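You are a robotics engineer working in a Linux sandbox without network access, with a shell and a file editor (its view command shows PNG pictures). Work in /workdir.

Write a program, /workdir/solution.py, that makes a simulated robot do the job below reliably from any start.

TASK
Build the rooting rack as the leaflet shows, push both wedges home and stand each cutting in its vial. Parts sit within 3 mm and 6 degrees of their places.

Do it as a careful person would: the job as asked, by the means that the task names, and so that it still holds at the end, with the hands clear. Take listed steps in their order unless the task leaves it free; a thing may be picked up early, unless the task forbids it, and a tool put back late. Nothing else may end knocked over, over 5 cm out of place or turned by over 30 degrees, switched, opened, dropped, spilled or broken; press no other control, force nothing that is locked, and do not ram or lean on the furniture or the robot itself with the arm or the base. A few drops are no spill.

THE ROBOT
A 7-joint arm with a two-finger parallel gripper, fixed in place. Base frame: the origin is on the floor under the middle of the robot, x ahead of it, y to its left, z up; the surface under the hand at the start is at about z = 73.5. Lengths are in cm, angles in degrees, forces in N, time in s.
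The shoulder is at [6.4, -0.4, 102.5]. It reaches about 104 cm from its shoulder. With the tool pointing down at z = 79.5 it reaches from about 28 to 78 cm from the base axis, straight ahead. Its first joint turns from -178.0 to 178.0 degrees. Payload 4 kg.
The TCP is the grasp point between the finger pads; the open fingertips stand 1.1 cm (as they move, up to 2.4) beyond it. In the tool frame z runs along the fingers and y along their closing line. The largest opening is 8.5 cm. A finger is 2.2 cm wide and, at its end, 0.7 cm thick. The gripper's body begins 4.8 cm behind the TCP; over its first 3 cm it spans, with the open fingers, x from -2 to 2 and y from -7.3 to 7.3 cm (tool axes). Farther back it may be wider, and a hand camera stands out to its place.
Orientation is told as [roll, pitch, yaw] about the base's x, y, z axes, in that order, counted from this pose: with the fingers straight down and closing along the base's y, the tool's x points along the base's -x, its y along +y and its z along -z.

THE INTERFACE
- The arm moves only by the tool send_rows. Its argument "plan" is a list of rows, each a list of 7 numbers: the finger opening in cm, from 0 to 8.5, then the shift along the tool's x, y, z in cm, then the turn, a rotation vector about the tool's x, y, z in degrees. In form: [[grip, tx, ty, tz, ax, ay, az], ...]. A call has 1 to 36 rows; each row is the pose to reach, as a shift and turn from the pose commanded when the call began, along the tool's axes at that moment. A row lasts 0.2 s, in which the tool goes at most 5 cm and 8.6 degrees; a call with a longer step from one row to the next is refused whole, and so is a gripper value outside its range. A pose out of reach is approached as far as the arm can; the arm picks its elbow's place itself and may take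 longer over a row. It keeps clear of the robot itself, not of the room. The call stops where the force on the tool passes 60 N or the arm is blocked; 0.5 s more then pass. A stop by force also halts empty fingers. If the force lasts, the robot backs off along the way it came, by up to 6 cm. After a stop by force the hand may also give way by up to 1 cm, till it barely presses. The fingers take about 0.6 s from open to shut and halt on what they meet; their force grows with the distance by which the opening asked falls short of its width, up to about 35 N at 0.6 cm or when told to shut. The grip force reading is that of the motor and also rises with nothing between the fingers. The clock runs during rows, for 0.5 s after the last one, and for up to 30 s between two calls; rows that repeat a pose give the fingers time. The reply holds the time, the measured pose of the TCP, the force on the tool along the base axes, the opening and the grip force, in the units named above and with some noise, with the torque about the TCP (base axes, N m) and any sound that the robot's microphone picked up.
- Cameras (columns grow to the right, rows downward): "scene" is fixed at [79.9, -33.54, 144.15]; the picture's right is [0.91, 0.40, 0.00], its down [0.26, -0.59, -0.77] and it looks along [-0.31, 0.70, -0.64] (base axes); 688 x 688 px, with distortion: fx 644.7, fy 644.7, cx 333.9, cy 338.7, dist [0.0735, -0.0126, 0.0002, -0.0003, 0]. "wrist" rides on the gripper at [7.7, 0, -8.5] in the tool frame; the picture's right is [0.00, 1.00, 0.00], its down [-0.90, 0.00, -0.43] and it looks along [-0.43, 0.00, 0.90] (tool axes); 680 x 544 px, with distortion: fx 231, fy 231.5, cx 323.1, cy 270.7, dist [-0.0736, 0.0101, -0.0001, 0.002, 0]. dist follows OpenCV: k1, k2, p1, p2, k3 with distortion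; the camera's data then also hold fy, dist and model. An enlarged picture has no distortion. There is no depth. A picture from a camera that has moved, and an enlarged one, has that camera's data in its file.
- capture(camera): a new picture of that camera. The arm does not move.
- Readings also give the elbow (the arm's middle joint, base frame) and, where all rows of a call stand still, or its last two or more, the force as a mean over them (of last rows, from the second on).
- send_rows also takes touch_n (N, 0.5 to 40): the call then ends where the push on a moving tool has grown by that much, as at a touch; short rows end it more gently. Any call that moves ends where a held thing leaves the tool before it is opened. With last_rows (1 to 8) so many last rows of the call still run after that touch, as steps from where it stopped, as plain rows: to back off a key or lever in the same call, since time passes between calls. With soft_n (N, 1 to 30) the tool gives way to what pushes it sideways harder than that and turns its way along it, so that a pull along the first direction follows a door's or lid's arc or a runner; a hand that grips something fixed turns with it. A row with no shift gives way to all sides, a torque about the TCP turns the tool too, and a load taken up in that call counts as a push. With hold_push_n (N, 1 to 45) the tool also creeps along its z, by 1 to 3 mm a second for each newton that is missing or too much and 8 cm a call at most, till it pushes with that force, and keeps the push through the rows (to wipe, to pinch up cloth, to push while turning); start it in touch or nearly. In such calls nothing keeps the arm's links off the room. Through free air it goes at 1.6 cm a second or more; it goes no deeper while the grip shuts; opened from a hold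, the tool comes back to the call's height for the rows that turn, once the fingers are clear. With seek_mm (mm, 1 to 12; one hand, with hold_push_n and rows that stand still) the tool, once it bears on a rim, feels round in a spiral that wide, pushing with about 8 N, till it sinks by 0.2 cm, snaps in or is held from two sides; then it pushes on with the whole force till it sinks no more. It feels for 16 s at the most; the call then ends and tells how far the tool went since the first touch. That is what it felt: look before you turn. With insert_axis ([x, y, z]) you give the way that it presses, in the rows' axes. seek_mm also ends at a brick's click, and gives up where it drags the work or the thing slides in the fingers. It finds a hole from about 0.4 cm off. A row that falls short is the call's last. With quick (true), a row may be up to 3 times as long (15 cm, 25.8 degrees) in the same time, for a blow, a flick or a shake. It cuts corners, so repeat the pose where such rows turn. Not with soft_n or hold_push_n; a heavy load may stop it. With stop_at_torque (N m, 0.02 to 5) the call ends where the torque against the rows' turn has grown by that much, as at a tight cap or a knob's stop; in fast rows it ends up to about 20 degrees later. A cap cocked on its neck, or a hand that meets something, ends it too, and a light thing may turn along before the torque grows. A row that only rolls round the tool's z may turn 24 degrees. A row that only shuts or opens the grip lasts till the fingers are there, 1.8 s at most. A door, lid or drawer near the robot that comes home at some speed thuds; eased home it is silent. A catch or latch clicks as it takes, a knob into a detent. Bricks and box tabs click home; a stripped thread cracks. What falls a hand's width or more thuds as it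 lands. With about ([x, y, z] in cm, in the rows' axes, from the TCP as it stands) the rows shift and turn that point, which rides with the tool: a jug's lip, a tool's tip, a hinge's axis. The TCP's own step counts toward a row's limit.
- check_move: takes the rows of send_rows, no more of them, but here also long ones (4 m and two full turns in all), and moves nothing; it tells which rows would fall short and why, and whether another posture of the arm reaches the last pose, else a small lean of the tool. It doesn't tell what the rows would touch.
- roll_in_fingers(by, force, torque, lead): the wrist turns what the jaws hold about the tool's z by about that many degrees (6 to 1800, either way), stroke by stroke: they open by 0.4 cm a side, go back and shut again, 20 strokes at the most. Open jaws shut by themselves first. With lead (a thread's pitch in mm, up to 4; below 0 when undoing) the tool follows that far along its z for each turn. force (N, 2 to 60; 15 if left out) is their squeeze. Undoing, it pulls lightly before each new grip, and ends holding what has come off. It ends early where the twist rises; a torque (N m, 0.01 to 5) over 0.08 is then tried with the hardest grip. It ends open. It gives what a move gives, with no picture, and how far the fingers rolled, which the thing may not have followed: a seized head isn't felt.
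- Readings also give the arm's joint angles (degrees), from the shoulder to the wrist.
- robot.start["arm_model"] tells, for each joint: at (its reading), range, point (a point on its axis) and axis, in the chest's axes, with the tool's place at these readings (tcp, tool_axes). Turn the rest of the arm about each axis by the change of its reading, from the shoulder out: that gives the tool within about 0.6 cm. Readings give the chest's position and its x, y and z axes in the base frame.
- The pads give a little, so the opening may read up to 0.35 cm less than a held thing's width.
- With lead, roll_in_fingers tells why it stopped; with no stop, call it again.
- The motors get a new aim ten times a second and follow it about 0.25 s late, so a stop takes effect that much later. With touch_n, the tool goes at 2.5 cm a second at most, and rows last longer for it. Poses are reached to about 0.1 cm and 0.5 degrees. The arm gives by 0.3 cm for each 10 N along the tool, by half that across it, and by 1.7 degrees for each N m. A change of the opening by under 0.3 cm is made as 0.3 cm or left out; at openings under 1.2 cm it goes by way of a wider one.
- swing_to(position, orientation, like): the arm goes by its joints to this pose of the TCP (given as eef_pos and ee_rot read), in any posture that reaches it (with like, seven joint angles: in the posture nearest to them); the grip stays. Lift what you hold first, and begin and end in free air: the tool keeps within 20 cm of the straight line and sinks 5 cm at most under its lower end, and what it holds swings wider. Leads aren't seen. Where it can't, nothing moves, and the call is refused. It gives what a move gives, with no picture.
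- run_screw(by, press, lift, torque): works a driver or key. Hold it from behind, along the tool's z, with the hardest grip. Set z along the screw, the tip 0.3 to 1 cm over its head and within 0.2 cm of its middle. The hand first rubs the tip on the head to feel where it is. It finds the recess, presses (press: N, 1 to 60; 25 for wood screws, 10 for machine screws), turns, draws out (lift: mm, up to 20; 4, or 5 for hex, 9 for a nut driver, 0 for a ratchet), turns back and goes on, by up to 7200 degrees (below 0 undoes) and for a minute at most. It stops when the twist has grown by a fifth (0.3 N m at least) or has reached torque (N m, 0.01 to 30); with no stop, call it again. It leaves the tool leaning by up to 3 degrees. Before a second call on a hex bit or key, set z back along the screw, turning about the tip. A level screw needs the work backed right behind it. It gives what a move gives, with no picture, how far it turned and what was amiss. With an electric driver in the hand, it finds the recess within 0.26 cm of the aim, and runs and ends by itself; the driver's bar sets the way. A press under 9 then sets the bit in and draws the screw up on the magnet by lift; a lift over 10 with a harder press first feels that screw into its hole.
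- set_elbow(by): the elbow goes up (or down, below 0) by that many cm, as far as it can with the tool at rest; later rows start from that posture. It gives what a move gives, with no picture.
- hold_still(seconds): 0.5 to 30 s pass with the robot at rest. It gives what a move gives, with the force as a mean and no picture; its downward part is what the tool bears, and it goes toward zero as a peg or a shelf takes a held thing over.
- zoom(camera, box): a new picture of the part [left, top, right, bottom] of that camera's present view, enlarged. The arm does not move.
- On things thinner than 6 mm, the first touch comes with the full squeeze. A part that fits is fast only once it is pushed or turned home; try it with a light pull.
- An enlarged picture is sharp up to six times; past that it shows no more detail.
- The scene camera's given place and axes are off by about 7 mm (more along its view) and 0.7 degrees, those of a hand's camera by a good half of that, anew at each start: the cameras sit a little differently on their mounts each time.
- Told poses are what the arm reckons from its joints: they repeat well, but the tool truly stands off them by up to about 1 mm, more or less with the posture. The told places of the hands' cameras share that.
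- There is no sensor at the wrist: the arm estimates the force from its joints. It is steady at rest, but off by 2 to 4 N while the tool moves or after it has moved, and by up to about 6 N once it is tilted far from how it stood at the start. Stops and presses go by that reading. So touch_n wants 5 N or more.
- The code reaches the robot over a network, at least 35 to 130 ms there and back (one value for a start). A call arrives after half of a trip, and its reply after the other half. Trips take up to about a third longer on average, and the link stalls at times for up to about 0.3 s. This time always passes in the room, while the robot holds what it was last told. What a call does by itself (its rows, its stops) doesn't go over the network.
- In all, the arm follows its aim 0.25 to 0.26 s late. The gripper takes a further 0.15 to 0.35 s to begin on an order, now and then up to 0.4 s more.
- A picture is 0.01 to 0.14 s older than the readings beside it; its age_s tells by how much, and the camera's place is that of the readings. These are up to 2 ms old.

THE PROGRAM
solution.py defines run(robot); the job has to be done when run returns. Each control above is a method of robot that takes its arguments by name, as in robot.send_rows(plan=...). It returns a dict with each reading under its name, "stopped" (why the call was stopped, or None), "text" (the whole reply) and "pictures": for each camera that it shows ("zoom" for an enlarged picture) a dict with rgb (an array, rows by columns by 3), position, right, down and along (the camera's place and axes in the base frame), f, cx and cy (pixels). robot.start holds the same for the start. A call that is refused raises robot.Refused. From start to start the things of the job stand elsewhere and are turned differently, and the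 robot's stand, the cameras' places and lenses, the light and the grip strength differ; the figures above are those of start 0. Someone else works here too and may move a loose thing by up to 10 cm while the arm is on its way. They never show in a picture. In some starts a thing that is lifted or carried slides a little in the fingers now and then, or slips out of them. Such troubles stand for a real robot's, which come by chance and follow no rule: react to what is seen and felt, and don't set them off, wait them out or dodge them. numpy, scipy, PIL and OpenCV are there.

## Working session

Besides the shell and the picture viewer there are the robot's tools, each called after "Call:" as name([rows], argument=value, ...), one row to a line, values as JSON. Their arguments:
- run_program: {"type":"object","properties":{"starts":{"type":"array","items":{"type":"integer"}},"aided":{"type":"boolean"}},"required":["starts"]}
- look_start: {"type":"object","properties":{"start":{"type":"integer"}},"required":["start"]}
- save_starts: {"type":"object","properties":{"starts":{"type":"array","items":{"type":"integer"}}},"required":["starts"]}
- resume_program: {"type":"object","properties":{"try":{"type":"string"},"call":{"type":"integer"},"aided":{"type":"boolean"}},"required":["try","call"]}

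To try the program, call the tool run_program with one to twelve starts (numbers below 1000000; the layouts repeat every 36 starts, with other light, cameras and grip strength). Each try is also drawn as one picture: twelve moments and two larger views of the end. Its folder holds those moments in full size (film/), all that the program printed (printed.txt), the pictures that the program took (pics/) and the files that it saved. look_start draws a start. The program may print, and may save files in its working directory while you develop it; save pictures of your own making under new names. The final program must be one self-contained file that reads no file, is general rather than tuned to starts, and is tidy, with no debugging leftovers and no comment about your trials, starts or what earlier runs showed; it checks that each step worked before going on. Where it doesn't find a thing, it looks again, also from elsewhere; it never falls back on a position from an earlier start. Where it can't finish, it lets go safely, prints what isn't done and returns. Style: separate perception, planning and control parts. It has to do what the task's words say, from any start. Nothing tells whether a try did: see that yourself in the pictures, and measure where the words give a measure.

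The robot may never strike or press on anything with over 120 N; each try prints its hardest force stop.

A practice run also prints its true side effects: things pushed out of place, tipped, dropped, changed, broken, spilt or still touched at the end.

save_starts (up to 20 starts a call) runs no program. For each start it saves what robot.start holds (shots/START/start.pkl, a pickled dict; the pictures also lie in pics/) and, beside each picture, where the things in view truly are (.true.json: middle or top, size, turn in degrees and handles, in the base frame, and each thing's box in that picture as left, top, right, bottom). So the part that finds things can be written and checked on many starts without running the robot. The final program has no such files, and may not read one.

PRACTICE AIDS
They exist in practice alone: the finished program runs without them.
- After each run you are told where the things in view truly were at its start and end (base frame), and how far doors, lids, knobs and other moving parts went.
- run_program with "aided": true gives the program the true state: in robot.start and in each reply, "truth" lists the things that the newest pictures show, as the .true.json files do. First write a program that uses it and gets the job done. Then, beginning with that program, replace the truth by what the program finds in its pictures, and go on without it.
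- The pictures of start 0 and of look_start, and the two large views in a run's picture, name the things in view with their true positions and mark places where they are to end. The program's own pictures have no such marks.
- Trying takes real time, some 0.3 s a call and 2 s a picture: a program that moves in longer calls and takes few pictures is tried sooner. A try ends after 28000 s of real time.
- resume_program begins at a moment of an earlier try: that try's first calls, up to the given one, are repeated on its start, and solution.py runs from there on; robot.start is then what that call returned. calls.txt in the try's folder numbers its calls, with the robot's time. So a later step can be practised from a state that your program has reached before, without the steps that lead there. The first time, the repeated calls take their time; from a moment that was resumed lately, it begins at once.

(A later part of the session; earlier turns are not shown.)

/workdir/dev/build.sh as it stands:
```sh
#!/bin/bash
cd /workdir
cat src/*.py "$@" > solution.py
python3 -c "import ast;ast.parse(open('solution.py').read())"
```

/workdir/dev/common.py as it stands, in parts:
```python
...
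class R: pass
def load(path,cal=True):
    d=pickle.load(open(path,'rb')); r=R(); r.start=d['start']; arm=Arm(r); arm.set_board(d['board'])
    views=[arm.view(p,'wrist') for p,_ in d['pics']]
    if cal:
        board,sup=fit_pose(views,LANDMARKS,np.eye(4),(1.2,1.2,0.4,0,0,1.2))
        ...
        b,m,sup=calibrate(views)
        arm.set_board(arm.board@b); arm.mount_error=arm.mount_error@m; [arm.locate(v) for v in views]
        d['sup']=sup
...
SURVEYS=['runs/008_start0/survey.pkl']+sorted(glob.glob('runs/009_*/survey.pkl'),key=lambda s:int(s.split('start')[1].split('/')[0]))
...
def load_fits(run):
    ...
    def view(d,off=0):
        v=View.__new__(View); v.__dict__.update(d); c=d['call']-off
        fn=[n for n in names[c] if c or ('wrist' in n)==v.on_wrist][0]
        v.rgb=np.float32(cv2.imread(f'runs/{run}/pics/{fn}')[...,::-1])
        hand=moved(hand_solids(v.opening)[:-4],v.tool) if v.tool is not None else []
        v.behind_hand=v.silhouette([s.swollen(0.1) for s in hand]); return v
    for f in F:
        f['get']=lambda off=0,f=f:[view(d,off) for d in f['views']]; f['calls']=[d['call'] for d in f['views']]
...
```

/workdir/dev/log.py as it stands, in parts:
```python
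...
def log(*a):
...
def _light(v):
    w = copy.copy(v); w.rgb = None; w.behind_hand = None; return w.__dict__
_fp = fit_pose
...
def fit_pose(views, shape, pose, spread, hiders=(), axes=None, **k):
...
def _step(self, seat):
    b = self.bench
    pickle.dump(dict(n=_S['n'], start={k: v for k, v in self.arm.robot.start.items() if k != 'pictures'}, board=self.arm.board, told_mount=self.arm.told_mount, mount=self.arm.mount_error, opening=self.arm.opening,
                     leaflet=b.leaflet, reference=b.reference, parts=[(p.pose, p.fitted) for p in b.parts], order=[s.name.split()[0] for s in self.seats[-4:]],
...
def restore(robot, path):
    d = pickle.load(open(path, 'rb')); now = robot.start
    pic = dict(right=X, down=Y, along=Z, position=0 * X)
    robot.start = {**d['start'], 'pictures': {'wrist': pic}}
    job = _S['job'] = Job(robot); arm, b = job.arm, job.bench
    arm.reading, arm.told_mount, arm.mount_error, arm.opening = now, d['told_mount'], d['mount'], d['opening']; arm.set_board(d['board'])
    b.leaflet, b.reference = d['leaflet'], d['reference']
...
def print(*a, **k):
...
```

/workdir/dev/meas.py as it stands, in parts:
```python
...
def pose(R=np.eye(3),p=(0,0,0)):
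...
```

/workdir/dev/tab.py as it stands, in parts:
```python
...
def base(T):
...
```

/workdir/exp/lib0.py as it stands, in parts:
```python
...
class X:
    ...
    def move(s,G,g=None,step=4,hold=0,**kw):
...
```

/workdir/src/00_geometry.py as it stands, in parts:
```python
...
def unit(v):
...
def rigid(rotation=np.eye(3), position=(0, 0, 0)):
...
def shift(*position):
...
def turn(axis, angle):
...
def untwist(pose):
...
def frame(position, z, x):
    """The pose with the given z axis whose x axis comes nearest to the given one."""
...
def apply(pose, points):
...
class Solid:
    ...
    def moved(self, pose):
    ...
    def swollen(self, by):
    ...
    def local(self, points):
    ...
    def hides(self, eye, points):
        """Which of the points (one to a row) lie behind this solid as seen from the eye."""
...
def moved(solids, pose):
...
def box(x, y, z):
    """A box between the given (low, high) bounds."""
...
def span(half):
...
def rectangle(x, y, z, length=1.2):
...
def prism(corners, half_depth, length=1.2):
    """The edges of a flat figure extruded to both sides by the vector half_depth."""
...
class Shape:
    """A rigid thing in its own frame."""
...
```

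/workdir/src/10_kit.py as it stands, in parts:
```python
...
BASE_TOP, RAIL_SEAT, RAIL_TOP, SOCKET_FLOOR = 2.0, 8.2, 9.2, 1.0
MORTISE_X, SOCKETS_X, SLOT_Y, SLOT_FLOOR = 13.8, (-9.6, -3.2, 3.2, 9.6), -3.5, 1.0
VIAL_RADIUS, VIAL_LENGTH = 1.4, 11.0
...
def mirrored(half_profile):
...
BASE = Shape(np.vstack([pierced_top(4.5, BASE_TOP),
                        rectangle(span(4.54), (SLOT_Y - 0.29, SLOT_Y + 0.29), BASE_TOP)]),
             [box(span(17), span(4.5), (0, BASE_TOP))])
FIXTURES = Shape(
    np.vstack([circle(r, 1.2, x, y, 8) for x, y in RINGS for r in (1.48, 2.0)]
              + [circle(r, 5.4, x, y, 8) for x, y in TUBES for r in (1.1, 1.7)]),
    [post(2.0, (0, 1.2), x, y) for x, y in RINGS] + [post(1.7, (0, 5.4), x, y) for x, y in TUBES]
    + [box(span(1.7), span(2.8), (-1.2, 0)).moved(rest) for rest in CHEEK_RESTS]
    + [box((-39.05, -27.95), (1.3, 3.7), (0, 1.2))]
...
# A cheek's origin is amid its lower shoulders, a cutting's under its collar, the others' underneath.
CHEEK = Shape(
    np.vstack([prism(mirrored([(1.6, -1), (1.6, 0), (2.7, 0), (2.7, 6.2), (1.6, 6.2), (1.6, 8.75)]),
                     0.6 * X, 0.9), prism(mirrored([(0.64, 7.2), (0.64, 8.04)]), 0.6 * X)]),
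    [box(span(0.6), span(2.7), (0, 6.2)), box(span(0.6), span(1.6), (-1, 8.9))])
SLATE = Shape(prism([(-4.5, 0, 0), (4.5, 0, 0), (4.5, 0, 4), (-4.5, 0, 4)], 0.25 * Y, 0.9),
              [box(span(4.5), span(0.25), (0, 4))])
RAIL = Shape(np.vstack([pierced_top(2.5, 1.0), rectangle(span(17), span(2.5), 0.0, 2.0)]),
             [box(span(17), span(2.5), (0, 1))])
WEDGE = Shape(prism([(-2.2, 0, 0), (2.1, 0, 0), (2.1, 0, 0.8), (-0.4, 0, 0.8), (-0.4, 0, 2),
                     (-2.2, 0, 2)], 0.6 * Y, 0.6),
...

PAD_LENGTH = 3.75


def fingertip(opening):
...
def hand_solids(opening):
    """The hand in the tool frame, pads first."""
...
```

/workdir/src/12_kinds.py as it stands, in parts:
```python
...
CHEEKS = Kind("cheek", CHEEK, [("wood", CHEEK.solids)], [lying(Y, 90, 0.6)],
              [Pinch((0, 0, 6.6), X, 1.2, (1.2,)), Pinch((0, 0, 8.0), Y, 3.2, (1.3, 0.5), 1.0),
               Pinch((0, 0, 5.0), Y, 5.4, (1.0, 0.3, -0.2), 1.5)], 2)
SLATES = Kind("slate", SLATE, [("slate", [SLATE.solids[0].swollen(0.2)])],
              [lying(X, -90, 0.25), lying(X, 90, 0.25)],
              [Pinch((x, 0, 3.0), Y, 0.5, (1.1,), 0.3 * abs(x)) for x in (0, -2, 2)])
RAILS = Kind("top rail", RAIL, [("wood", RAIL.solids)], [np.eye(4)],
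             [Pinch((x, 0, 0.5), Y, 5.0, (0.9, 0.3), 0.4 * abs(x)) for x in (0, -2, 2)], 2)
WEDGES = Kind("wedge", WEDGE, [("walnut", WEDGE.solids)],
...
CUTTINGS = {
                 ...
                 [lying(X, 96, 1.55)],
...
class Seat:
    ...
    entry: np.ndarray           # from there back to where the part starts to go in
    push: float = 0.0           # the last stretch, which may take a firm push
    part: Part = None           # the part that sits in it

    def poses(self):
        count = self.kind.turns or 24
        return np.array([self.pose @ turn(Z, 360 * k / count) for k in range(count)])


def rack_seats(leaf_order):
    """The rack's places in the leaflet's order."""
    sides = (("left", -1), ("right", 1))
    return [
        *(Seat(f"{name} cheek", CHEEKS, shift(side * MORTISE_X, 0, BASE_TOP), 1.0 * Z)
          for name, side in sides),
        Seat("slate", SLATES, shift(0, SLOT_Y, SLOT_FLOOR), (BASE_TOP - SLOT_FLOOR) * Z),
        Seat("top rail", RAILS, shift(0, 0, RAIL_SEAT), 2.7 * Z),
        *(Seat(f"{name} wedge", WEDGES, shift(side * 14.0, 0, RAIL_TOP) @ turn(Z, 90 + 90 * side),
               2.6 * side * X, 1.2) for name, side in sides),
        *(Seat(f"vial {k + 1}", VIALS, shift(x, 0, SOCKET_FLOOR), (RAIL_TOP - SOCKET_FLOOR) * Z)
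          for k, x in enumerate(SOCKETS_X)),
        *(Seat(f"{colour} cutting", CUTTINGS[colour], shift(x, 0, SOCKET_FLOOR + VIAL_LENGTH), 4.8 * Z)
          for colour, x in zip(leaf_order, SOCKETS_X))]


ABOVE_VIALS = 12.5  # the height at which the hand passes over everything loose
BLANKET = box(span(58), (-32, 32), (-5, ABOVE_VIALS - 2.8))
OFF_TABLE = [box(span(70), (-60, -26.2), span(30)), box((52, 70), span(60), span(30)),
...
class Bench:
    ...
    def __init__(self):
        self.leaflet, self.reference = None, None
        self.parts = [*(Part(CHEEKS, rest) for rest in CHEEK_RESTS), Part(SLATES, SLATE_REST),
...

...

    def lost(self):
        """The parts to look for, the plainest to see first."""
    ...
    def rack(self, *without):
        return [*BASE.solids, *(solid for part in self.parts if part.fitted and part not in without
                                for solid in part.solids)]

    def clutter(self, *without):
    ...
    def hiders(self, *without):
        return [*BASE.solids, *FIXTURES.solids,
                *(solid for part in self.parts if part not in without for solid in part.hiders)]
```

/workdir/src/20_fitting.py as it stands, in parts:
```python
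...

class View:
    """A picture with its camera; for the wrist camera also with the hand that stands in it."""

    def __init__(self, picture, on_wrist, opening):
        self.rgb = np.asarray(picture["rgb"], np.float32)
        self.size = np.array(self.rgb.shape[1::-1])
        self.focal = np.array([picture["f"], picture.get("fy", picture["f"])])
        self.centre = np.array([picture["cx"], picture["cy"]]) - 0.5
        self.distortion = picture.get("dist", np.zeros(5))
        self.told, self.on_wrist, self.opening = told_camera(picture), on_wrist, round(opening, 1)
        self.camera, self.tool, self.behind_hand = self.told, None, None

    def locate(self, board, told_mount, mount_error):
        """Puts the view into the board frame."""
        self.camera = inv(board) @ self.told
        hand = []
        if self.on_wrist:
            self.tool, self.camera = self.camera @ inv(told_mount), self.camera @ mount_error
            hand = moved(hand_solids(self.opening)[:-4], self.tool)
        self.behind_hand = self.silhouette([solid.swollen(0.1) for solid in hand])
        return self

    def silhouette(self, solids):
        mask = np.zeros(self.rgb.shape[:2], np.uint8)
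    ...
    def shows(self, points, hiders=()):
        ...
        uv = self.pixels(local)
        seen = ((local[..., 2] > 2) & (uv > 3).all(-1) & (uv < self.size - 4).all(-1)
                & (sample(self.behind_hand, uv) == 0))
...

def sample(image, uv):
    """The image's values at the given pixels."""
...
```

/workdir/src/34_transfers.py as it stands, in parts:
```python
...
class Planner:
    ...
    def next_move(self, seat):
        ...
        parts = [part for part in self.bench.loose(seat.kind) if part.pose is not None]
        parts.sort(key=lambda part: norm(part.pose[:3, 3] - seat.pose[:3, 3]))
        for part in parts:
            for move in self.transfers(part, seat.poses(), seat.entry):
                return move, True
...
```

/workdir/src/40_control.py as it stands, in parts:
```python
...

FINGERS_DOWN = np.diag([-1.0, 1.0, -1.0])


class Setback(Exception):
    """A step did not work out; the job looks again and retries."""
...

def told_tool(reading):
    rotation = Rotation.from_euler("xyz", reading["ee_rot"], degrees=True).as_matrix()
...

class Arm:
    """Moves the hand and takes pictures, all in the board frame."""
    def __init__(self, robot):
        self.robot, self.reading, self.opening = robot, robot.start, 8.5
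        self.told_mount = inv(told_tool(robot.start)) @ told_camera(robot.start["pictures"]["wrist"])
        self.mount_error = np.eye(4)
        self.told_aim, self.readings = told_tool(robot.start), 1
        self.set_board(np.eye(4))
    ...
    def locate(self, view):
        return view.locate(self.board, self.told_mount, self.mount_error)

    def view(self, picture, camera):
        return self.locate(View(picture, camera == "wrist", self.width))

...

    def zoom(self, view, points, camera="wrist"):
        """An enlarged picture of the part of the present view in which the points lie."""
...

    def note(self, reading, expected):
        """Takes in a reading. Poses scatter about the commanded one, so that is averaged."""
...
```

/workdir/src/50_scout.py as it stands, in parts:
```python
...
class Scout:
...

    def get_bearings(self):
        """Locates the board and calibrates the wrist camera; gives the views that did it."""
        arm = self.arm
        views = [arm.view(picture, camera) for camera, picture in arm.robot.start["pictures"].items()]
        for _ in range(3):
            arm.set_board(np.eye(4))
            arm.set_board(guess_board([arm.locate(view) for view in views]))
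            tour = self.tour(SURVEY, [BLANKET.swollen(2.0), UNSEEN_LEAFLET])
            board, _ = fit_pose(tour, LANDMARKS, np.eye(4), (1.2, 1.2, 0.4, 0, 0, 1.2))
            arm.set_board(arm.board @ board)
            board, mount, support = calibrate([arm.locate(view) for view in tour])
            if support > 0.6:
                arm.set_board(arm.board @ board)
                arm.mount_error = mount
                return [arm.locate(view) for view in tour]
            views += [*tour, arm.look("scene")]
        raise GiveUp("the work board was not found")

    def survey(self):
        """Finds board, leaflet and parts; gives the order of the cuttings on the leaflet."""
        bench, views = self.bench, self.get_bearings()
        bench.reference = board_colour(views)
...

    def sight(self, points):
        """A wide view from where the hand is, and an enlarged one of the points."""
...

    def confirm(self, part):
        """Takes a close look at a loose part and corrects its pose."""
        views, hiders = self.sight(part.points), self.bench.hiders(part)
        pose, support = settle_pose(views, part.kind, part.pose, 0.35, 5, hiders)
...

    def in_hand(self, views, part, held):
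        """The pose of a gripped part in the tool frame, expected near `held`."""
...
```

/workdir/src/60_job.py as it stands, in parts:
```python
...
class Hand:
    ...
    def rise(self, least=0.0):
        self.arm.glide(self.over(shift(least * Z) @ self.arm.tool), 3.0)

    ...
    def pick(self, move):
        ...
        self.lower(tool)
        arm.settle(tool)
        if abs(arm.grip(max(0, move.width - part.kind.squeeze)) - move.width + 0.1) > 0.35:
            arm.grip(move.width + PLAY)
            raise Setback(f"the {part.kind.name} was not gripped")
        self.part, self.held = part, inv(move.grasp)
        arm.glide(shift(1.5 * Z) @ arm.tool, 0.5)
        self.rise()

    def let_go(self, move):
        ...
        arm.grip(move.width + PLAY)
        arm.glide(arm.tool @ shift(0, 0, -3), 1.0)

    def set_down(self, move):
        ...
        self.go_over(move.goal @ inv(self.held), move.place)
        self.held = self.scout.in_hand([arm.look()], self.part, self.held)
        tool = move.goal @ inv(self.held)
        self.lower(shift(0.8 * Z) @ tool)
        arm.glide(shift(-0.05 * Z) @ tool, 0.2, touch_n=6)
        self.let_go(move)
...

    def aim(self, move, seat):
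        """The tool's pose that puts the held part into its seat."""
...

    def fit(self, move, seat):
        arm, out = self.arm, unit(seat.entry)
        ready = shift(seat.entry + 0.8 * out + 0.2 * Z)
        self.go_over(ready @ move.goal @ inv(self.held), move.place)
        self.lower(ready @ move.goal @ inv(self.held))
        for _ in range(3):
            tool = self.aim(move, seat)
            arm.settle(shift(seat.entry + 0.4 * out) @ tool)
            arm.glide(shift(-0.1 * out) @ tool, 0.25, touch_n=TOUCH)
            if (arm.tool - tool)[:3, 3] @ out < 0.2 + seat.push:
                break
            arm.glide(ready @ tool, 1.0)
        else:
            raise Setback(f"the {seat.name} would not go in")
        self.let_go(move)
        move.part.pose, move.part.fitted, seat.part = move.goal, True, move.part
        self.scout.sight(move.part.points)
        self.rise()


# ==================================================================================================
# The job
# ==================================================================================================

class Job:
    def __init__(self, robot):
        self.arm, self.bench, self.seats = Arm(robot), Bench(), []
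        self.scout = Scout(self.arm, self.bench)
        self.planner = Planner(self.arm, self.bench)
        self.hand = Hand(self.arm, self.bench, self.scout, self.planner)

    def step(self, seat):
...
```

View /workdir/view/a.png

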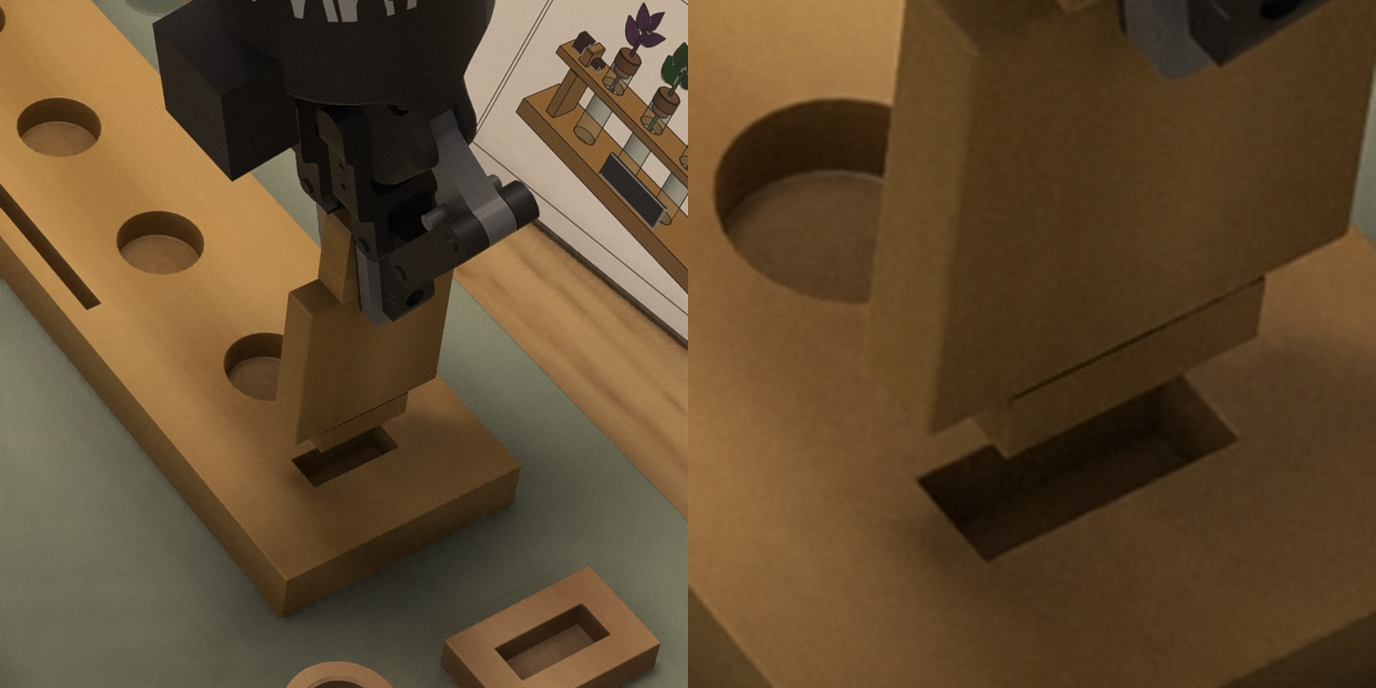

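```bash
cd /workdir; python3 - <<'E'
p='src/20_fitting.py'; s=open(p).read()
old=s[s.index("class View:"):s.index("    def silhouette(self")]
new='''class View:
    """A picture with its camera, and the hand as it stood then."""

    def __init__(self, picture, camera, reading):
        self.rgb = np.asarray(picture["rgb"], np.float32)
        self.size = np.array(self.rgb.shape[1::-1])
        self.focal = np.array([picture["f"], picture.get("fy", picture["f"])])
        self.centre = np.array([picture["cx"], picture["cy"]]) - 0.5
        self.distortion = picture.get("dist", np.zeros(5))
        axes = Rotation.from_matrix(np.c_[picture["right"], picture["down"], picture["along"]])
        self.told = rigid(axes.as_matrix(), picture["position"]), told_tool(reading)
        self.name, self.opening = camera, round(reading["grip_width"], 1)
        self.camera, self.tool = self.told

    def locate(self, board, mount_error):
        """Puts the view into the board frame."""
        self.camera, self.tool = inv(board) @ self.told[0] @ mount_error, inv(board) @ self.told[1]
        return self

'''
s=s.replace(old,new)
old=s[s.index("        seen = ((local[..., 2] > 2)"):s.index("def sample(")]
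new='''        seen = (local[..., 2] > 2) & (uv > 3).all(-1) & (uv < self.size - 4).all(-1)
        hand = hand_solids(self.opening)[:-4 if self.name == "wrist" else None]
        for solid in [*(solid.swollen(0.08) for solid in moved(hand, self.tool)), *hiders]:
            seen[seen] = ~solid.hides(self.eye, points[seen])
        return seen


def told_tool(reading):
    rotation = Rotation.from_euler("xyz", reading["ee_rot"], degrees=True).as_matrix()
    return rigid(rotation @ FINGERS_DOWN, reading["eef_pos"])


'''
s=s.replace(old,new)
open(p,'w').write(s)

p='src/40_control.py'; s=open(p).read()
s=s.replace("FINGERS_DOWN = np.diag([-1.0, 1.0, -1.0])\n\n\n","")
s=s.replace(s[s.index("def told_tool("):s.index("class Arm:")],"")
s=s.replace("""        self.told_mount = inv(told_tool(robot.start)) @ told_camera(robot.start["pictures"]["wrist"])
        self.mount_error = np.eye(4)
""","""        self.mount_errors = {"wrist": np.eye(4), "scene": np.eye(4)}
""")
s=s.replace("view.locate(self.board, self.told_mount, self.mount_error)","view.locate(self.board, self.mount_errors[view.name])")
s=s.replace('View(picture, camera == "wrist", self.width)','View(picture, camera, self.reading)')
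old=s[s.index("    def zoom(self"):s.index("    def note(self")]
new='''    def zoom(self, view, points):
        """An enlarged picture of the part of the present view in which the points lie."""
        uv = np.clip(view.project(points), 0, view.size)
        low, high = uv.min(0), uv.max(0)
        half = np.clip((0.55 * (high - low) / view.size).max(), 0.085, 0.5) * view.size
        middle = np.clip((low + high) / 2, half, view.size - half)
        bounds = [int(edge) for edge in (*(middle - half), *(middle + half))]
        return self.view(self.robot.zoom(camera=view.name, box=bounds)["pictures"]["zoom"], view.name)

'''
s=s.replace(old,new)
open(p,'w').write(s)

p='src/10_kit.py'; s=open(p).read()
s=s.replace("PAD_LENGTH = 3.75\n","PAD_LENGTH = 3.75\nFINGERS_DOWN = np.diag([-1.0, 1.0, -1.0])   # the tool's axes at zero roll, pitch and yaw\n")
old=s[s.index("CHEEK = Shape("):s.index("SLATE = Shape(")]
new='''CHEEK = Shape(
    np.vstack([prism(mirrored([(2.67, 0.03), (2.67, 6.17)]), 0.57 * X, 0.9),
               prism(mirrored([(1.6, -0.85), (1.6, 0)]), 0.6 * X, 0.6),
               prism(mirrored([(1.6, 6.2), (1.6, 8.75)]), 0.6 * X, 0.6),
               prism(mirrored([(0.64, 7.2), (0.64, 8.04)]), 0.6 * X, 0.6),
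               rectangle(span(0.45), span(1.45), 8.9, 0.6)]),
    [box(span(0.6), span(2.7), (0, 6.2)), box(span(0.6), span(1.6), (-1, 8.9))],
    opaque=[box(span(0.58), span(2.68), (0.02, 6.18)), box(span(0.6), span(1.6), (-0.85, 8.75))])
'''
s=s.replace(old,new)
open(p,'w').write(s)
E
cat > exp/e7.py <<'E'
def main(robot):
    job=restore(robot,'/workdir/runs/011_start19/state56.pkl'); arm=job.arm; arm.opening=0.2; hand=job.hand
    # look at the held cheek from low down with the scene camera
    arm.glide(shift(0,0,6)@arm.aim); 
    T=arm.aim
    for ang,axis in ((50,X),(-40,Y)):
        arm.glide(shift(T[:3,3])@turn(axis,ang)@shift(-T[:3,3])@T)
        wide=arm.look('scene'); arm.zoom(wide,apply(arm.tool,[(0,0,7),(0,0,8)]))
        arm.glide(T)
E
python3 - <<'E'
p='/workdir/dev/log.py'; s=open(p).read()
s=s.replace("w.rgb = None; w.behind_hand = None;","w.rgb = None;")
s=s.replace("told_mount=self.arm.told_mount, mount=self.arm.mount_error,","mount=self.arm.mount_errors,")
s=s.replace("""    pic = dict(right=X, down=Y, along=Z, position=0 * X)
    robot.start = {**d['start'], 'pictures': {'wrist': pic}}
""","""    robot.start = d['start']
""")
s=s.replace("arm.reading, arm.told_mount, arm.mount_error, arm.opening = now, d['told_mount'], d['mount'], d['opening']","arm.reading, arm.mount_errors, arm.opening = now, d['mount'] if isinstance(d['mount'], dict) else dict(wrist=d['mount'], scene=np.eye(4)), d['opening']")
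open(p,'w').write(s)
p='/workdir/dev/common.py'; s=open(p).read()
s=s.replace("('wrist' in n)==v.on_wrist","v.name in n")
s=s.replace("""        hand=moved(hand_solids(v.opening)[:-4],v.tool) if v.tool is not None else []
        v.behind_hand=v.silhouette([s.swollen(0.1) for s in hand]); return v
""","        return v\n")
s=s.replace("    views=[arm.view(p,'wrist') for p,_ in d['pics']]\n","""    cam=lambda p: rigid(Rotation.from_matrix(np.c_[p['right'],p['down'],p['along']]).as_matrix(),p['position'])
    mount=inv(told_tool(r.start))@cam(r.start['pictures']['wrist'])
    views=[arm.view(p,'wrist') for p,_ in d['pics']]
    for v in views: v.told=(v.told[0],v.told[0]@inv(mount)); arm.locate(v)
""")
s=s.replace("arm.mount_error=arm.mount_error@m","arm.mount_errors['wrist']=m")
open(p,'w').write(s)
E
dev/build.sh dev/log.py exp/e7.py
```

```text
(no output)
```

Call:
resume_program(try="011_start19", call=95)

```text
start 19: the program ran to its end; ended at 145 s after 9 calls; force stops 0; side effects: rack cheek1 is still touched; picture: runs/015_start19/film.png
truly, at the start (base frame, cm): side cheek middle [60.6, -37.9, 79.6], turned -135.0 degrees; locking wedge middle [61.2, -33.8, 75.4], turned -68.0 degrees; side cheek middle [28.7, -69.8, 79.6], turned -135.0 degrees; locking wedge middle [32.9, -48.2, 75.4], turned 32.0 degrees; top rail middle [31.2, -40.4, 76.1], turned -135.0 degrees; rooting vial middle [47.3, -18.3, 79.9], turned 71.0 degrees; tradescantia cutting middle [21.0, -79.4, 75.8], turned 166.0 degrees; rooting vial middle [49.1, -28.6, 79.9], turned -73.0 degrees; pothos cutting middle [43.2, -41.6, 75.8], turned 139.0 degrees; rooting vial middle [66.0, -16.3, 79.9], turned 20.0 degrees; coleus cutting middle [11.3, -67.8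, 75.8], turned -43.0 degrees; rooting vial middle [55.9, -52.2, 79.9], turned 132.0 degrees; philodendron cutting middle [5.7, -63.7, 75.8], turned 155.0 degrees; slate sign middle [69.0, -30.9, 76.8], turned -135.0 degrees; work board middle [38.5, -47.7, 76.6], turned -135.0 degrees; rooting rack base middle [43.6, -52.8, 75.4], turned -135.0 degrees
truly, at the end (base frame, cm): side cheek middle [53.5, -43.2, 80.2], turned -135.0 degrees; locking wedge middle [61.2, -33.8, 75.4], turned -68.0 degrees; side cheek middle [33.9, -62.6, 88.6], turned -135.0 degrees; locking wedge middle [32.9, -48.2, 75.4], turned 32.0 degrees; top rail middle [31.2, -40.4, 76.1], turned -135.0 degrees; rooting vial middle [47.3, -18.3, 79.9], turned 71.0 degrees; tradescantia cutting middle [21.0, -79.4, 75.8], turned 166.0 degrees; rooting vial middle [49.1, -28.7, 79.9], turned -73.0 degrees; pothos cutting middle [43.2, -41.6, 75.8], turned 139.0 degrees; rooting vial middle [66.0, -16.3, 79.9], turned 20.0 degrees; coleus cutting middle [11.3, -67.8, 75.8], turned -49.0 degrees; rooting vial middle [55.8, -52.2, 79.9], turned 132.0 degrees; philodendron cutting middle [5.7, -63.7, 75.8], turned 155.0 degrees; slate sign middle [69.0, -30.9, 76.8], turned -135.0 degrees; rooting rack base middle [43.6, -52.9, 75.4], turned -135.0 degrees; work board middle [38.5, -47.7, 76.6], turned -135.0 degrees
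calls 65 real 17 t 145.2
```

```bash
cd /workdir; python3 - <<'E'
import cv2,numpy as np,glob
fs=sorted(glob.glob('runs/015_start19/pics/*zoom.png'))
ims=[cv2.resize(cv2.imread(f)[170:520,170:520],(800,800),interpolation=cv2.INTER_CUBIC) for f in fs]
cv2.imwrite('view/a.png',np.clip(np.hstack(ims)*1.6,0,255).astype(np.uint8))
E
```

```text
(no output)
```

View /workdir/view/a.png

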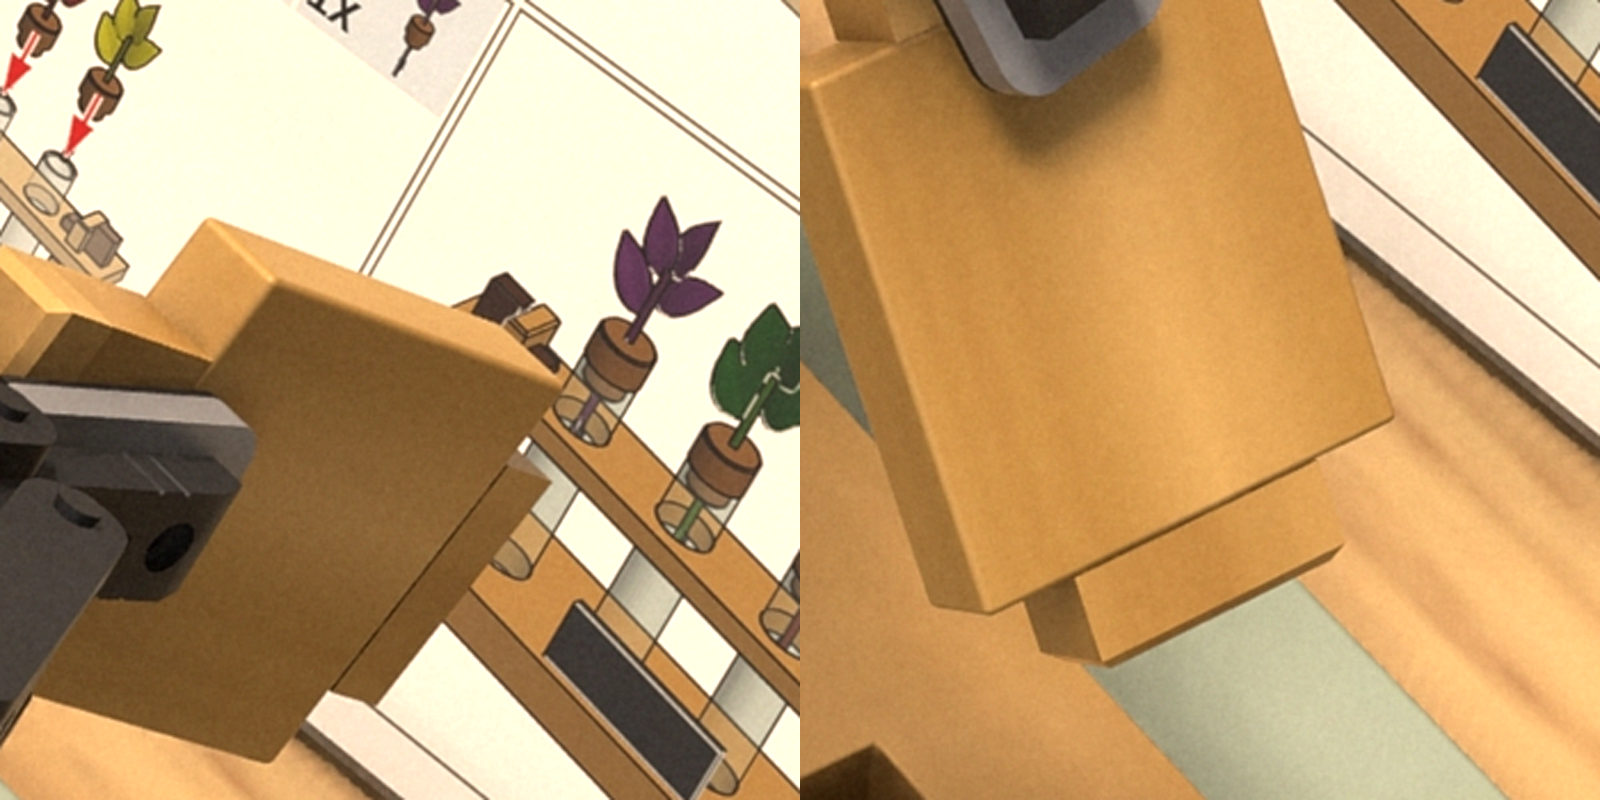

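```bash
cd /workdir; python3 - <<'E'
p='src/10_kit.py'; s=open(p).read()
s=s.replace("(1.6, -0.85), (1.6, 0)","(1.6, -1), (1.6, 0)").replace("span(1.6), (-1, 8.9))]","span(1.6), (-1.15, 8.9))]").replace("(-0.85, 8.75)","(-1, 8.75)")
open(p,'w').write(s)
p='src/12_kinds.py'; s=open(p).read()
s=s.replace("BASE_TOP), 1.0 * Z)","BASE_TOP), 1.15 * Z)")
s=s.replace("""    def poses(self):
        count = self.kind.turns or 24
        return np.array([self.pose @ turn(Z, 360 * k / count) for k in range(count)])
""","""    def poses(self, base):
        count = self.kind.turns or 24
        return np.array([base @ self.pose @ turn(Z, 360 * k / count) for k in range(count)])
""")
s=s.replace("self.leaflet, self.reference = None, None","self.base, self.leaflet, self.reference = np.eye(4), None, None")
s=s.replace("""        return [*BASE.solids, *(solid for part in self.parts if part.fitted and part not in without
                                for solid in part.solids)]
""","""        return [*moved(BASE.solids, self.base),
                *(solid for part in self.fitted() if part not in without for solid in part.solids)]

    def rack_top(self):
        \"\"\"The wooden parts into which the next part goes, as one shape.\"\"\"
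        pieces = [(part.kind.shape, part.pose) for part in self.fitted(CHEEKS, RAILS)]
        pieces += [] if self.fitted(RAILS) else [(BASE, self.base)]
        return Shape(np.vstack([apply(pose, shape.edges) for shape, pose in pieces]),
                     [solid for shape, pose in pieces for solid in moved(shape.opaque, pose)])

    def move_rack(self, by):
        self.base = by @ self.base
        for part in self.fitted():
            part.pose = by @ part.pose
""")
s=s.replace("""    def lost(self):""","""    def fitted(self, *kinds):
        return [part for part in self.parts if part.fitted and (not kinds or part.kind in kinds)]

    def lost(self):""")
s=s.replace("return [*BASE.solids, *FIXTURES.solids,\n                *(solid for part in self.parts if part not in without for solid in part.hiders)]","return [*moved(BASE.solids, self.base), *FIXTURES.solids,\n                *(solid for part in self.parts if part not in without for solid in part.hiders)]")
open(p,'w').write(s)
p='src/34_transfers.py'; s=open(p).read()
s=s.replace("seat.poses()","goals").replace("        parts.sort(key=lambda part: norm(part.pose[:3, 3] - seat.pose[:3, 3]))\n","        goals = seat.poses(self.bench.base)\n        parts.sort(key=lambda part: norm(part.pose[:3, 3] - goals[0, :3, 3]))\n")
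open(p,'w').write(s)

p='src/50_scout.py'; s=open(p).read()
old=s[s.index("    def get_bearings"):s.index("    def survey(self)")]
new='''    def get_bearings(self):
        """Locates the board and calibrates both cameras; gives the wrist views that did it."""
        arm = self.arm
        views = [arm.view(picture, camera) for camera, picture in arm.robot.start["pictures"].items()]
        for _ in range(3):
            arm.set_board(np.eye(4))
            arm.set_board(guess_board([arm.locate(view) for view in views]))
            afar = self.sight([shift(x, -7, 0)[:3, 3] + span(np.array([13, 12, 0]))
                               for x in (-24, 0, 24)], "scene")
            tour = self.tour(SURVEY, [BLANKET.swollen(2.0), UNSEEN_LEAFLET])
            board, _ = fit_pose(tour, LANDMARKS, np.eye(4), (1.2, 1.2, 0.4, 0, 0, 1.2))
            arm.set_board(arm.board @ board)
            board, mount, support = calibrate([arm.locate(view) for view in tour])
            if support > 0.6:
                arm.set_board(arm.board @ board)
                arm.mount_errors.update(wrist=mount, scene=scene_mount([*map(arm.locate, afar)]))
                return [*map(arm.locate, tour)]
            views += [*tour, afar[0]]
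        raise GiveUp("the work board was not found")

'''
s=s.replace(old,new)
old=s[s.index("    def sight(self"):s.index("    def confirm(self")]
new='''    def sight(self, regions, camera="wrist"):
        """A wide view, and an enlarged one of each set of points."""
        wide = self.arm.look(camera)
        return [wide, *(self.arm.zoom(wide, points) for points in regions)]

'''
s=s.replace(old,new)
s=s.replace("self.sight(part.points), self","self.sight([part.points]), self")
old=s[s.index("    def in_hand(self"):]
new='''    def in_hand(self, views, part):
        """Corrects the pose of the part between the fingers."""
        part.pose, support = fit_pose(views, part.kind.shape, part.pose, (0.25, 0.04, 0.25, 0.3, 2.5, 0.3),
                                      self.bench.hiders(part), self.arm.tool)

    def at_rack(self, part, regions):
        """Measures the held part and the rack against each other, with both cameras."""
        bench, middle = self.bench, shift(np.mean(regions[0], 0))
        near, afar = self.sight(regions), self.sight(regions, "scene")[1:]
        bench.move_rack(fit_pose(near, bench.rack_top(), np.eye(4), (0.15, 0.15, 0.08, 0, 0, 0.3),
                                 bench.hiders(), middle)[0])
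        for view in afar:
            seen, _ = fit_pose([view], bench.rack_top(), np.eye(4), (0.12, 0.12, 0, 0, 0, 0.1),
                               bench.hiders(), middle)
            view.camera = inv(seen) @ view.camera
        self.in_hand(near + afar, part)


'''
s=s.replace(old,new)
open(p,'w').write(s)
p='src/22_board.py'; s=open(p).read()
s=s.rstrip()+'''


def scene_mount(views):
    """The correction to the scene camera's pose."""
    seen, _ = fit_pose(views, LANDMARKS, np.eye(4), (0.9, 0.9, 0.9, 0.6, 0.6, 0.6), rounds=4)
    return inv(seen @ views[0].camera) @ views[0].camera if False else (
        inv(views[0].camera) @ inv(seen) @ views[0].camera)


'''
s=s.replace('''    return inv(seen @ views[0].camera) @ views[0].camera if False else (
        inv(views[0].camera) @ inv(seen) @ views[0].camera)
''','''    return inv(seen @ views[0].camera) @ views[0].camera
''')
open(p,'w').write(s)
E
cat > /tmp/t.py <<'E'
import sys; sys.path.insert(0,'/workdir/dev')
from common import *
d,arm,views=load(SURVEYS[0]); 
w=arm.view(d['start']['pictures']['scene'],'scene'); z=arm.view(pickle.load(open('runs/010_start1/close.pkl','rb')) and d['start']['pictures']['scene'],'scene')
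import json
for f in ['runs/014_start19/pics/116_scene.json','runs/014_start19/pics/117_zoom.json']: print(json.load(open(f)))
E
dev/build.sh; dev/py /tmp/t.py
```

```text
{'position': [-31.16, -65.55, 153.54], 'right': [0.2586, -0.966, 0.0], 'down': [-0.686, -0.1836, -0.7041], 'along': [0.6801, 0.1821, -0.7101], 'f': 638.0, 'cx': 333.9, 'cy': 338.7, 'fy': 638.0, 'dist': [0.0735, -0.0126, 0.0002, -0.0003, 0], 'model': 'radial', 'age_s': 0.092}
{'position': [-31.16, -65.55, 153.54], 'right': [0.2586, -0.966, 0.0], 'down': [-0.686, -0.1836, -0.7041], 'along': [0.6801, 0.1821, -0.7101], 'f': 2330.0, 'cx': 496.2, 'cy': 529.9, 'age_s': 0.086}
```

```bash
cd /workdir; cat > exp/e7.py <<'E'
def main(robot):
    job=restore(robot,'/workdir/runs/011_start19/state56.pkl'); arm=job.arm; arm.opening=0.2; hand=job.hand; b=job.bench; sc=job.scout
    seat=job.seats[1]; move,_=job.planner.next_move(seat); part=move.part; held=inv(move.grasp); part.pose=arm.tool@held
    afar=sc.sight([shift(x,-7,0)[:3,3]+span(np.array([13,12,0])) for x in (-24,0,24)],'scene'); arm.mount_errors['scene']=scene_mount(afar)
    rel=inv(b.base)@move.goal
    def meas():
        nonlocal held
        part.pose=arm.tool@held; sc.at_rack(part,[apply(b.base@rel,span(np.array([3,3,4])))]); held=inv(arm.tool)@part.pose
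        return untwist(inv(b.base@seat.pose)@part.pose@inv(rel)@seat.pose)
    def foot(): return apply(inv(b.base@seat.pose),apply(part.pose,(0,0,-1)))+Z
    for k in range(3):
        arm.glide(shift(0,0,0.2*(-1)**k)@arm.aim); e=meas(); print(e,untwist(held@move.grasp),untwist(b.base))
    for dx,dy in [(d,0) for d in (0,-.05,.05,-.1,.1,-.15,.15)]+[(0,d) for d in (-.05,.05,-.1,.1,-.15,.15)]:
        G=shift(dx,dy,0)@b.base@rel@inv(held)
        arm.glide(shift(0,0,1.4)@G); s=arm.glide(shift(0,0,0.6)@G,0.1,touch_n=8); F=arm.force; e=meas()
        print(dx,dy,bool(s),foot(),e[3:],F,'base',untwist(b.base)[[0,1,5]])
        arm.glide(shift(0,0,1.5-e[2])@arm.aim)
E
dev/build.sh dev/log.py exp/e7.py
```

```text
(no output)
```

Call:
resume_program(try="011_start19", call=95)

```text
start 19: the program ran to its end; ended at 194 s after 110 calls; force stops 0; side effects: rack cheek1 is still touched; picture: runs/016_start19/film.png
truly, at the start (base frame, cm): side cheek middle [60.6, -37.9, 79.6], turned -135.0 degrees; locking wedge middle [61.2, -33.8, 75.4], turned -68.0 degrees; side cheek middle [28.7, -69.8, 79.6], turned -135.0 degrees; locking wedge middle [32.9, -48.2, 75.4], turned 32.0 degrees; top rail middle [31.2, -40.4, 76.1], turned -135.0 degrees; rooting vial middle [47.3, -18.3, 79.9], turned 71.0 degrees; tradescantia cutting middle [21.0, -79.4, 75.8], turned 166.0 degrees; rooting vial middle [49.1, -28.6, 79.9], turned -73.0 degrees; pothos cutting middle [43.2, -41.6, 75.8], turned 139.0 degrees; rooting vial middle [66.0, -16.3, 79.9], turned 20.0 degrees; coleus cutting middle [11.3, -67.8, 75.8], turned -43.0 degrees; rooting vial middle [55.9, -52.2, 79.9], turned 132.0 degrees; philodendron cutting middle [5.7, -63.7, 75.8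], turned 155.0 degrees; slate sign middle [69.0, -30.9, 76.8], turned -135.0 degrees; work board middle [38.5, -47.7, 76.6], turned -135.0 degrees; rooting rack base middle [43.6, -52.8, 75.4], turned -135.0 degrees
truly, at the end (base frame, cm): side cheek middle [53.5, -43.1, 80.2], turned -136.0 degrees; locking wedge middle [61.2, -33.8, 75.4], turned -68.0 degrees; side cheek middle [33.6, -62.3, 81.4], turned -136.0 degrees; locking wedge middle [32.9, -48.2, 75.4], turned 32.0 degrees; top rail middle [31.2, -40.4, 76.1], turned -135.0 degrees; rooting vial middle [47.3, -18.3, 79.9], turned 71.0 degrees; tradescantia cutting middle [21.0, -79.4, 75.8], turned 166.0 degrees; rooting vial middle [49.1, -28.7, 79.9], turned -73.0 degrees; pothos cutting middle [43.2, -41.6, 75.8], turned 139.0 degrees; rooting vial middle [66.0, -16.3, 79.9], turned 20.0 degrees; coleus cutting middle [11.3, -67.8, 75.8], turned -49.0 degrees; rooting vial middle [55.8, -52.2, 79.9], turned 132.0 degrees; philodendron cutting middle [5.7, -63.7, 75.8], turned 155.0 degrees; slate sign middle [69.0, -30.9, 76.8], turned -135.0 degrees; rooting rack base middle [43.5, -52.6, 75.4], turned -136.0 degrees; work board middle [38.5, -47.7, 76.6], turned -135.0 degrees
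[-0.06  0.14  2.65  0.35  0.15  0.31] [ 0.04  0.05 -0.19  0.06 -0.45 -0.01] [-0.02  0.05 -0.02  0.    0.   -0.26]
[-0.05  0.13  2.39  0.27  0.1   0.34] [ 0.03  0.05 -0.19  0.   -0.53 -0.02] [-0.01  0.06 -0.03  0.    0.   -0.29]
[-0.05  0.14  2.64  0.28  0.14  0.33] [ 0.03  0.06 -0.17  0.04 -0.52 -0.01] [-0.01  0.06 -0.03  0.    0.   -0.28]
0 0 False [0.04 0.06 0.97] [ 0.15 -0.14  0.01] [ 0.85 -1.84  6.2 ] base [-0.01  0.06 -0.25]
-0.05 0 False [-0.03 -0.01  0.56] [0.04 0.26 0.21] [2.69 0.57 0.4 ] base [-0.    0.03 -0.32]
0.05 0 False [ 0.02 -0.01  0.61] [-0.21  0.01  0.2 ] [0.57 1.56 0.6 ] base [-0.05  0.03 -0.34]
-0.1 0 False [-0.01  0.01  0.6 ] [-0.04 -0.44 -0.06] [0.49 1.91 0.3 ] base [-0.06 -0.   -0.31]
0.1 0 False [0.1  0.12 1.  ] [ 0.41  0.02 -0.13] [0.07 0.92 5.7 ] base [-0.06  0.   -0.35]
-0.15 0 False [-0.03  0.02  0.65] [-0.3  -0.47  0.01] [2.19 1.91 0.7 ] base [-0.16 -0.04 -0.54]
0.15 0 False [0.04 0.01 0.65] [-0.09  0.59 -0.03] [-0.35 -0.07 -0.2 ] base [-0.08 -0.05 -0.63]
0 -0.05 False [0.01 0.01 0.62] [ 0.09 -0.28 -0.08] [-0.92  0.21 -1.  ] base [-0.05 -0.05 -0.68]
0 0.05 False [0.02 0.03 0.55] [-0.29 -0.06  0.43] [ 1.91  0.92 -0.5 ] base [-0.06 -0.07 -0.7 ]
0 -0.1 False [-0.02  0.    0.66] [0.08 0.29 0.15] [0.21 3.61 1.6 ] base [-0.08 -0.13 -0.83]
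0 0.1 False [0.01 0.05 0.61] [-0.37 -0.09  0.12] [0.64 2.05 1.4 ] base [-0.08 -0.13 -0.96]
0 -0.15 False [-0.01  0.    0.6 ] [ 0.52 -0.03  0.36] [2.12 1.98 2.5 ] base [-0.09 -0.2  -1.12]
0 0.15 False [0.03 0.09 0.97] [-0.52 -0.19 -0.01] [ 0.21 -0.35  4.  ] base [-0.08 -0.25 -1.26]
calls 166 real 119 t 194.0
```

```bash
cd /workdir; python3 - <<'E'
p='src/60_job.py'; s=open(p).read()
s=s.replace("self.arm.glide(self.over(shift(least * Z) @ self.arm.tool), 3.0)","self.arm.glide(self.over(shift(least * Z) @ self.arm.aim), 3.0)")
s=s.replace("        arm.settle(tool)\n","")
s=s.replace("""        self.part, self.held = part, inv(move.grasp)
        arm.glide(shift(1.5 * Z) @ arm.tool, 0.5)
""","""        self.part, self.held = part, inv(move.grasp)
        arm.glide(shift(1.5 * Z) @ arm.aim, 0.5)
""")
s=s.replace("arm.glide(arm.tool @ shift(0, 0, -3), 1.0)","arm.glide(arm.aim @ shift(0, 0, -3), 1.0)")
s=s.replace("""        self.held = self.scout.in_hand([arm.look()], self.part, self.held)
        tool = move.goal @ inv(self.held)
        self.lower(shift(0.8 * Z) @ tool)
""","""        self.lower(shift(1.5 * Z) @ move.goal @ inv(self.held))
        self.part.pose = arm.tool @ self.held
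        self.scout.in_hand(self.scout.sight([self.part.points]), self.part)
        self.held = inv(arm.tool) @ self.part.pose
        tool = move.goal @ inv(self.held)
""")
old=s[s.index("    def aim(self"):s.index("# ====",s.index("    def aim(self"))]
new='''    def fit(self, move, seat):
        arm, bench, part = self.arm, self.bench, move.part
        place, length, out = inv(bench.base) @ move.goal, norm(seat.entry), unit(seat.entry)
        ready = move.goal @ inv(self.held)
        ready = shift((length + 0.8) * out + 0.2 * Z) @ ready
        self.go_over(ready, move.place)
        self.lower(ready)
        for _ in range(8):
            part.pose = arm.tool @ self.held
            self.scout.at_rack(part, seat, True)
            self.held = inv(arm.tool) @ part.pose
            left = (inv(bench.base) @ part.pose - place)[:3, 3] @ out
            if left < 0.15 + seat.push:
                break
            start = min(left + 0.4, length + 0.3)
            arm.glide(bench.base @ shift(start * out) @ place @ inv(self.held), 0.5)
            to_go = [start]
            while to_go[-1] > -0.08:
                to_go.append(to_go[-1] - (0.4 if 1.6 < to_go[-1] < length - 0.5 else 0.12))
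            arm.trace([bench.base @ shift(max(d, -0.08) * out) @ place @ inv(self.held)
                       for d in to_go[1:]], touch_n=6)
        else:
            raise Setback(f"the {seat.name} would not go in")
        self.let_go(move)
        self.scout.at_rack(part, seat, False)
        print(seat.name, untwist(inv(bench.base @ place) @ part.pose))
        part.pose, part.fitted, seat.part = bench.base @ place, True, part
        self.rise()


'''
s=s.replace(old,new)
open(p,'w').write(s)

p='src/50_scout.py'; s=open(p).read()
s=s.replace('''    def at_rack(self, part, regions):
        """Measures the held part and the rack against each other, with both cameras."""
        bench, middle = self.bench, shift(np.mean(regions[0], 0))
''','''    def at_rack(self, part, seat, held):
        """Measures a part and the rack against each other, with both cameras."""
        bench = self.bench
        middle = bench.base @ seat.pose
        regions = [apply(middle, mouth + span(np.array([3.5, 3.5, 3.5]))) for mouth in seat.mouths]
''')
s=s.replace("        self.in_hand(near + afar, part)\n","""        if held:
            self.in_hand(near + afar, part)
        else:
            part.pose, support = fit_pose(near + afar, part.kind.shape, part.pose,
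                                          (0.15, 0.15, 0.15, 1, 1, 1 if part.kind.turns else 0),
                                          bench.hiders(part))
""")
open(p,'w').write(s)

p='src/12_kinds.py'; s=open(p).read()
old=s[s.index("def rack_seats"):s.index("ABOVE_VIALS =")]
new='''def rack_seats(leaf_order):
    """The rack's places in the leaflet's order."""
    sides = (("left", -1), ("right", 1))
    return [
        *(Seat(f"{name} cheek", CHEEKS, shift(side * MORTISE_X, 0, BASE_TOP), 1.15 * Z, [2 * Z])
          for name, side in sides),
        Seat("slate", SLATES, shift(0, SLOT_Y, SLOT_FLOOR), (BASE_TOP - SLOT_FLOOR) * Z, [2 * Z]),
        Seat("top rail", RAILS, shift(0, 0, RAIL_SEAT), 2.7 * Z,
             [x * X + 2 * Z for x in span(MORTISE_X)]),
        *(Seat(f"{name} wedge", WEDGES, shift(side * 14.0, 0, RAIL_TOP) @ turn(Z, 90 + 90 * side),
               2.5 * side * X, [-X], 0.0) for name, side in sides),
        *(Seat(f"vial {k + 1}", VIALS, shift(x, 0, SOCKET_FLOOR), (RAIL_TOP - SOCKET_FLOOR) * Z,
               [11 * Z]) for k, x in enumerate(SOCKETS_X)),
        *(Seat(f"{colour} cutting", CUTTINGS[colour], shift(x, 0, SOCKET_FLOOR + VIAL_LENGTH),
               4.8 * Z, [Z]) for colour, x in zip(leaf_order, SOCKETS_X))]


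'''
s=s.replace(old,new)
s=s.replace("""    push: float = 0.0 ""","""    mouths: list                # the points to watch as it goes in, in the part's frame
    push: float = 0.0 """)
open(p,'w').write(s)
E
dev/build.sh dev/log.py
```

```text
(no output)
```

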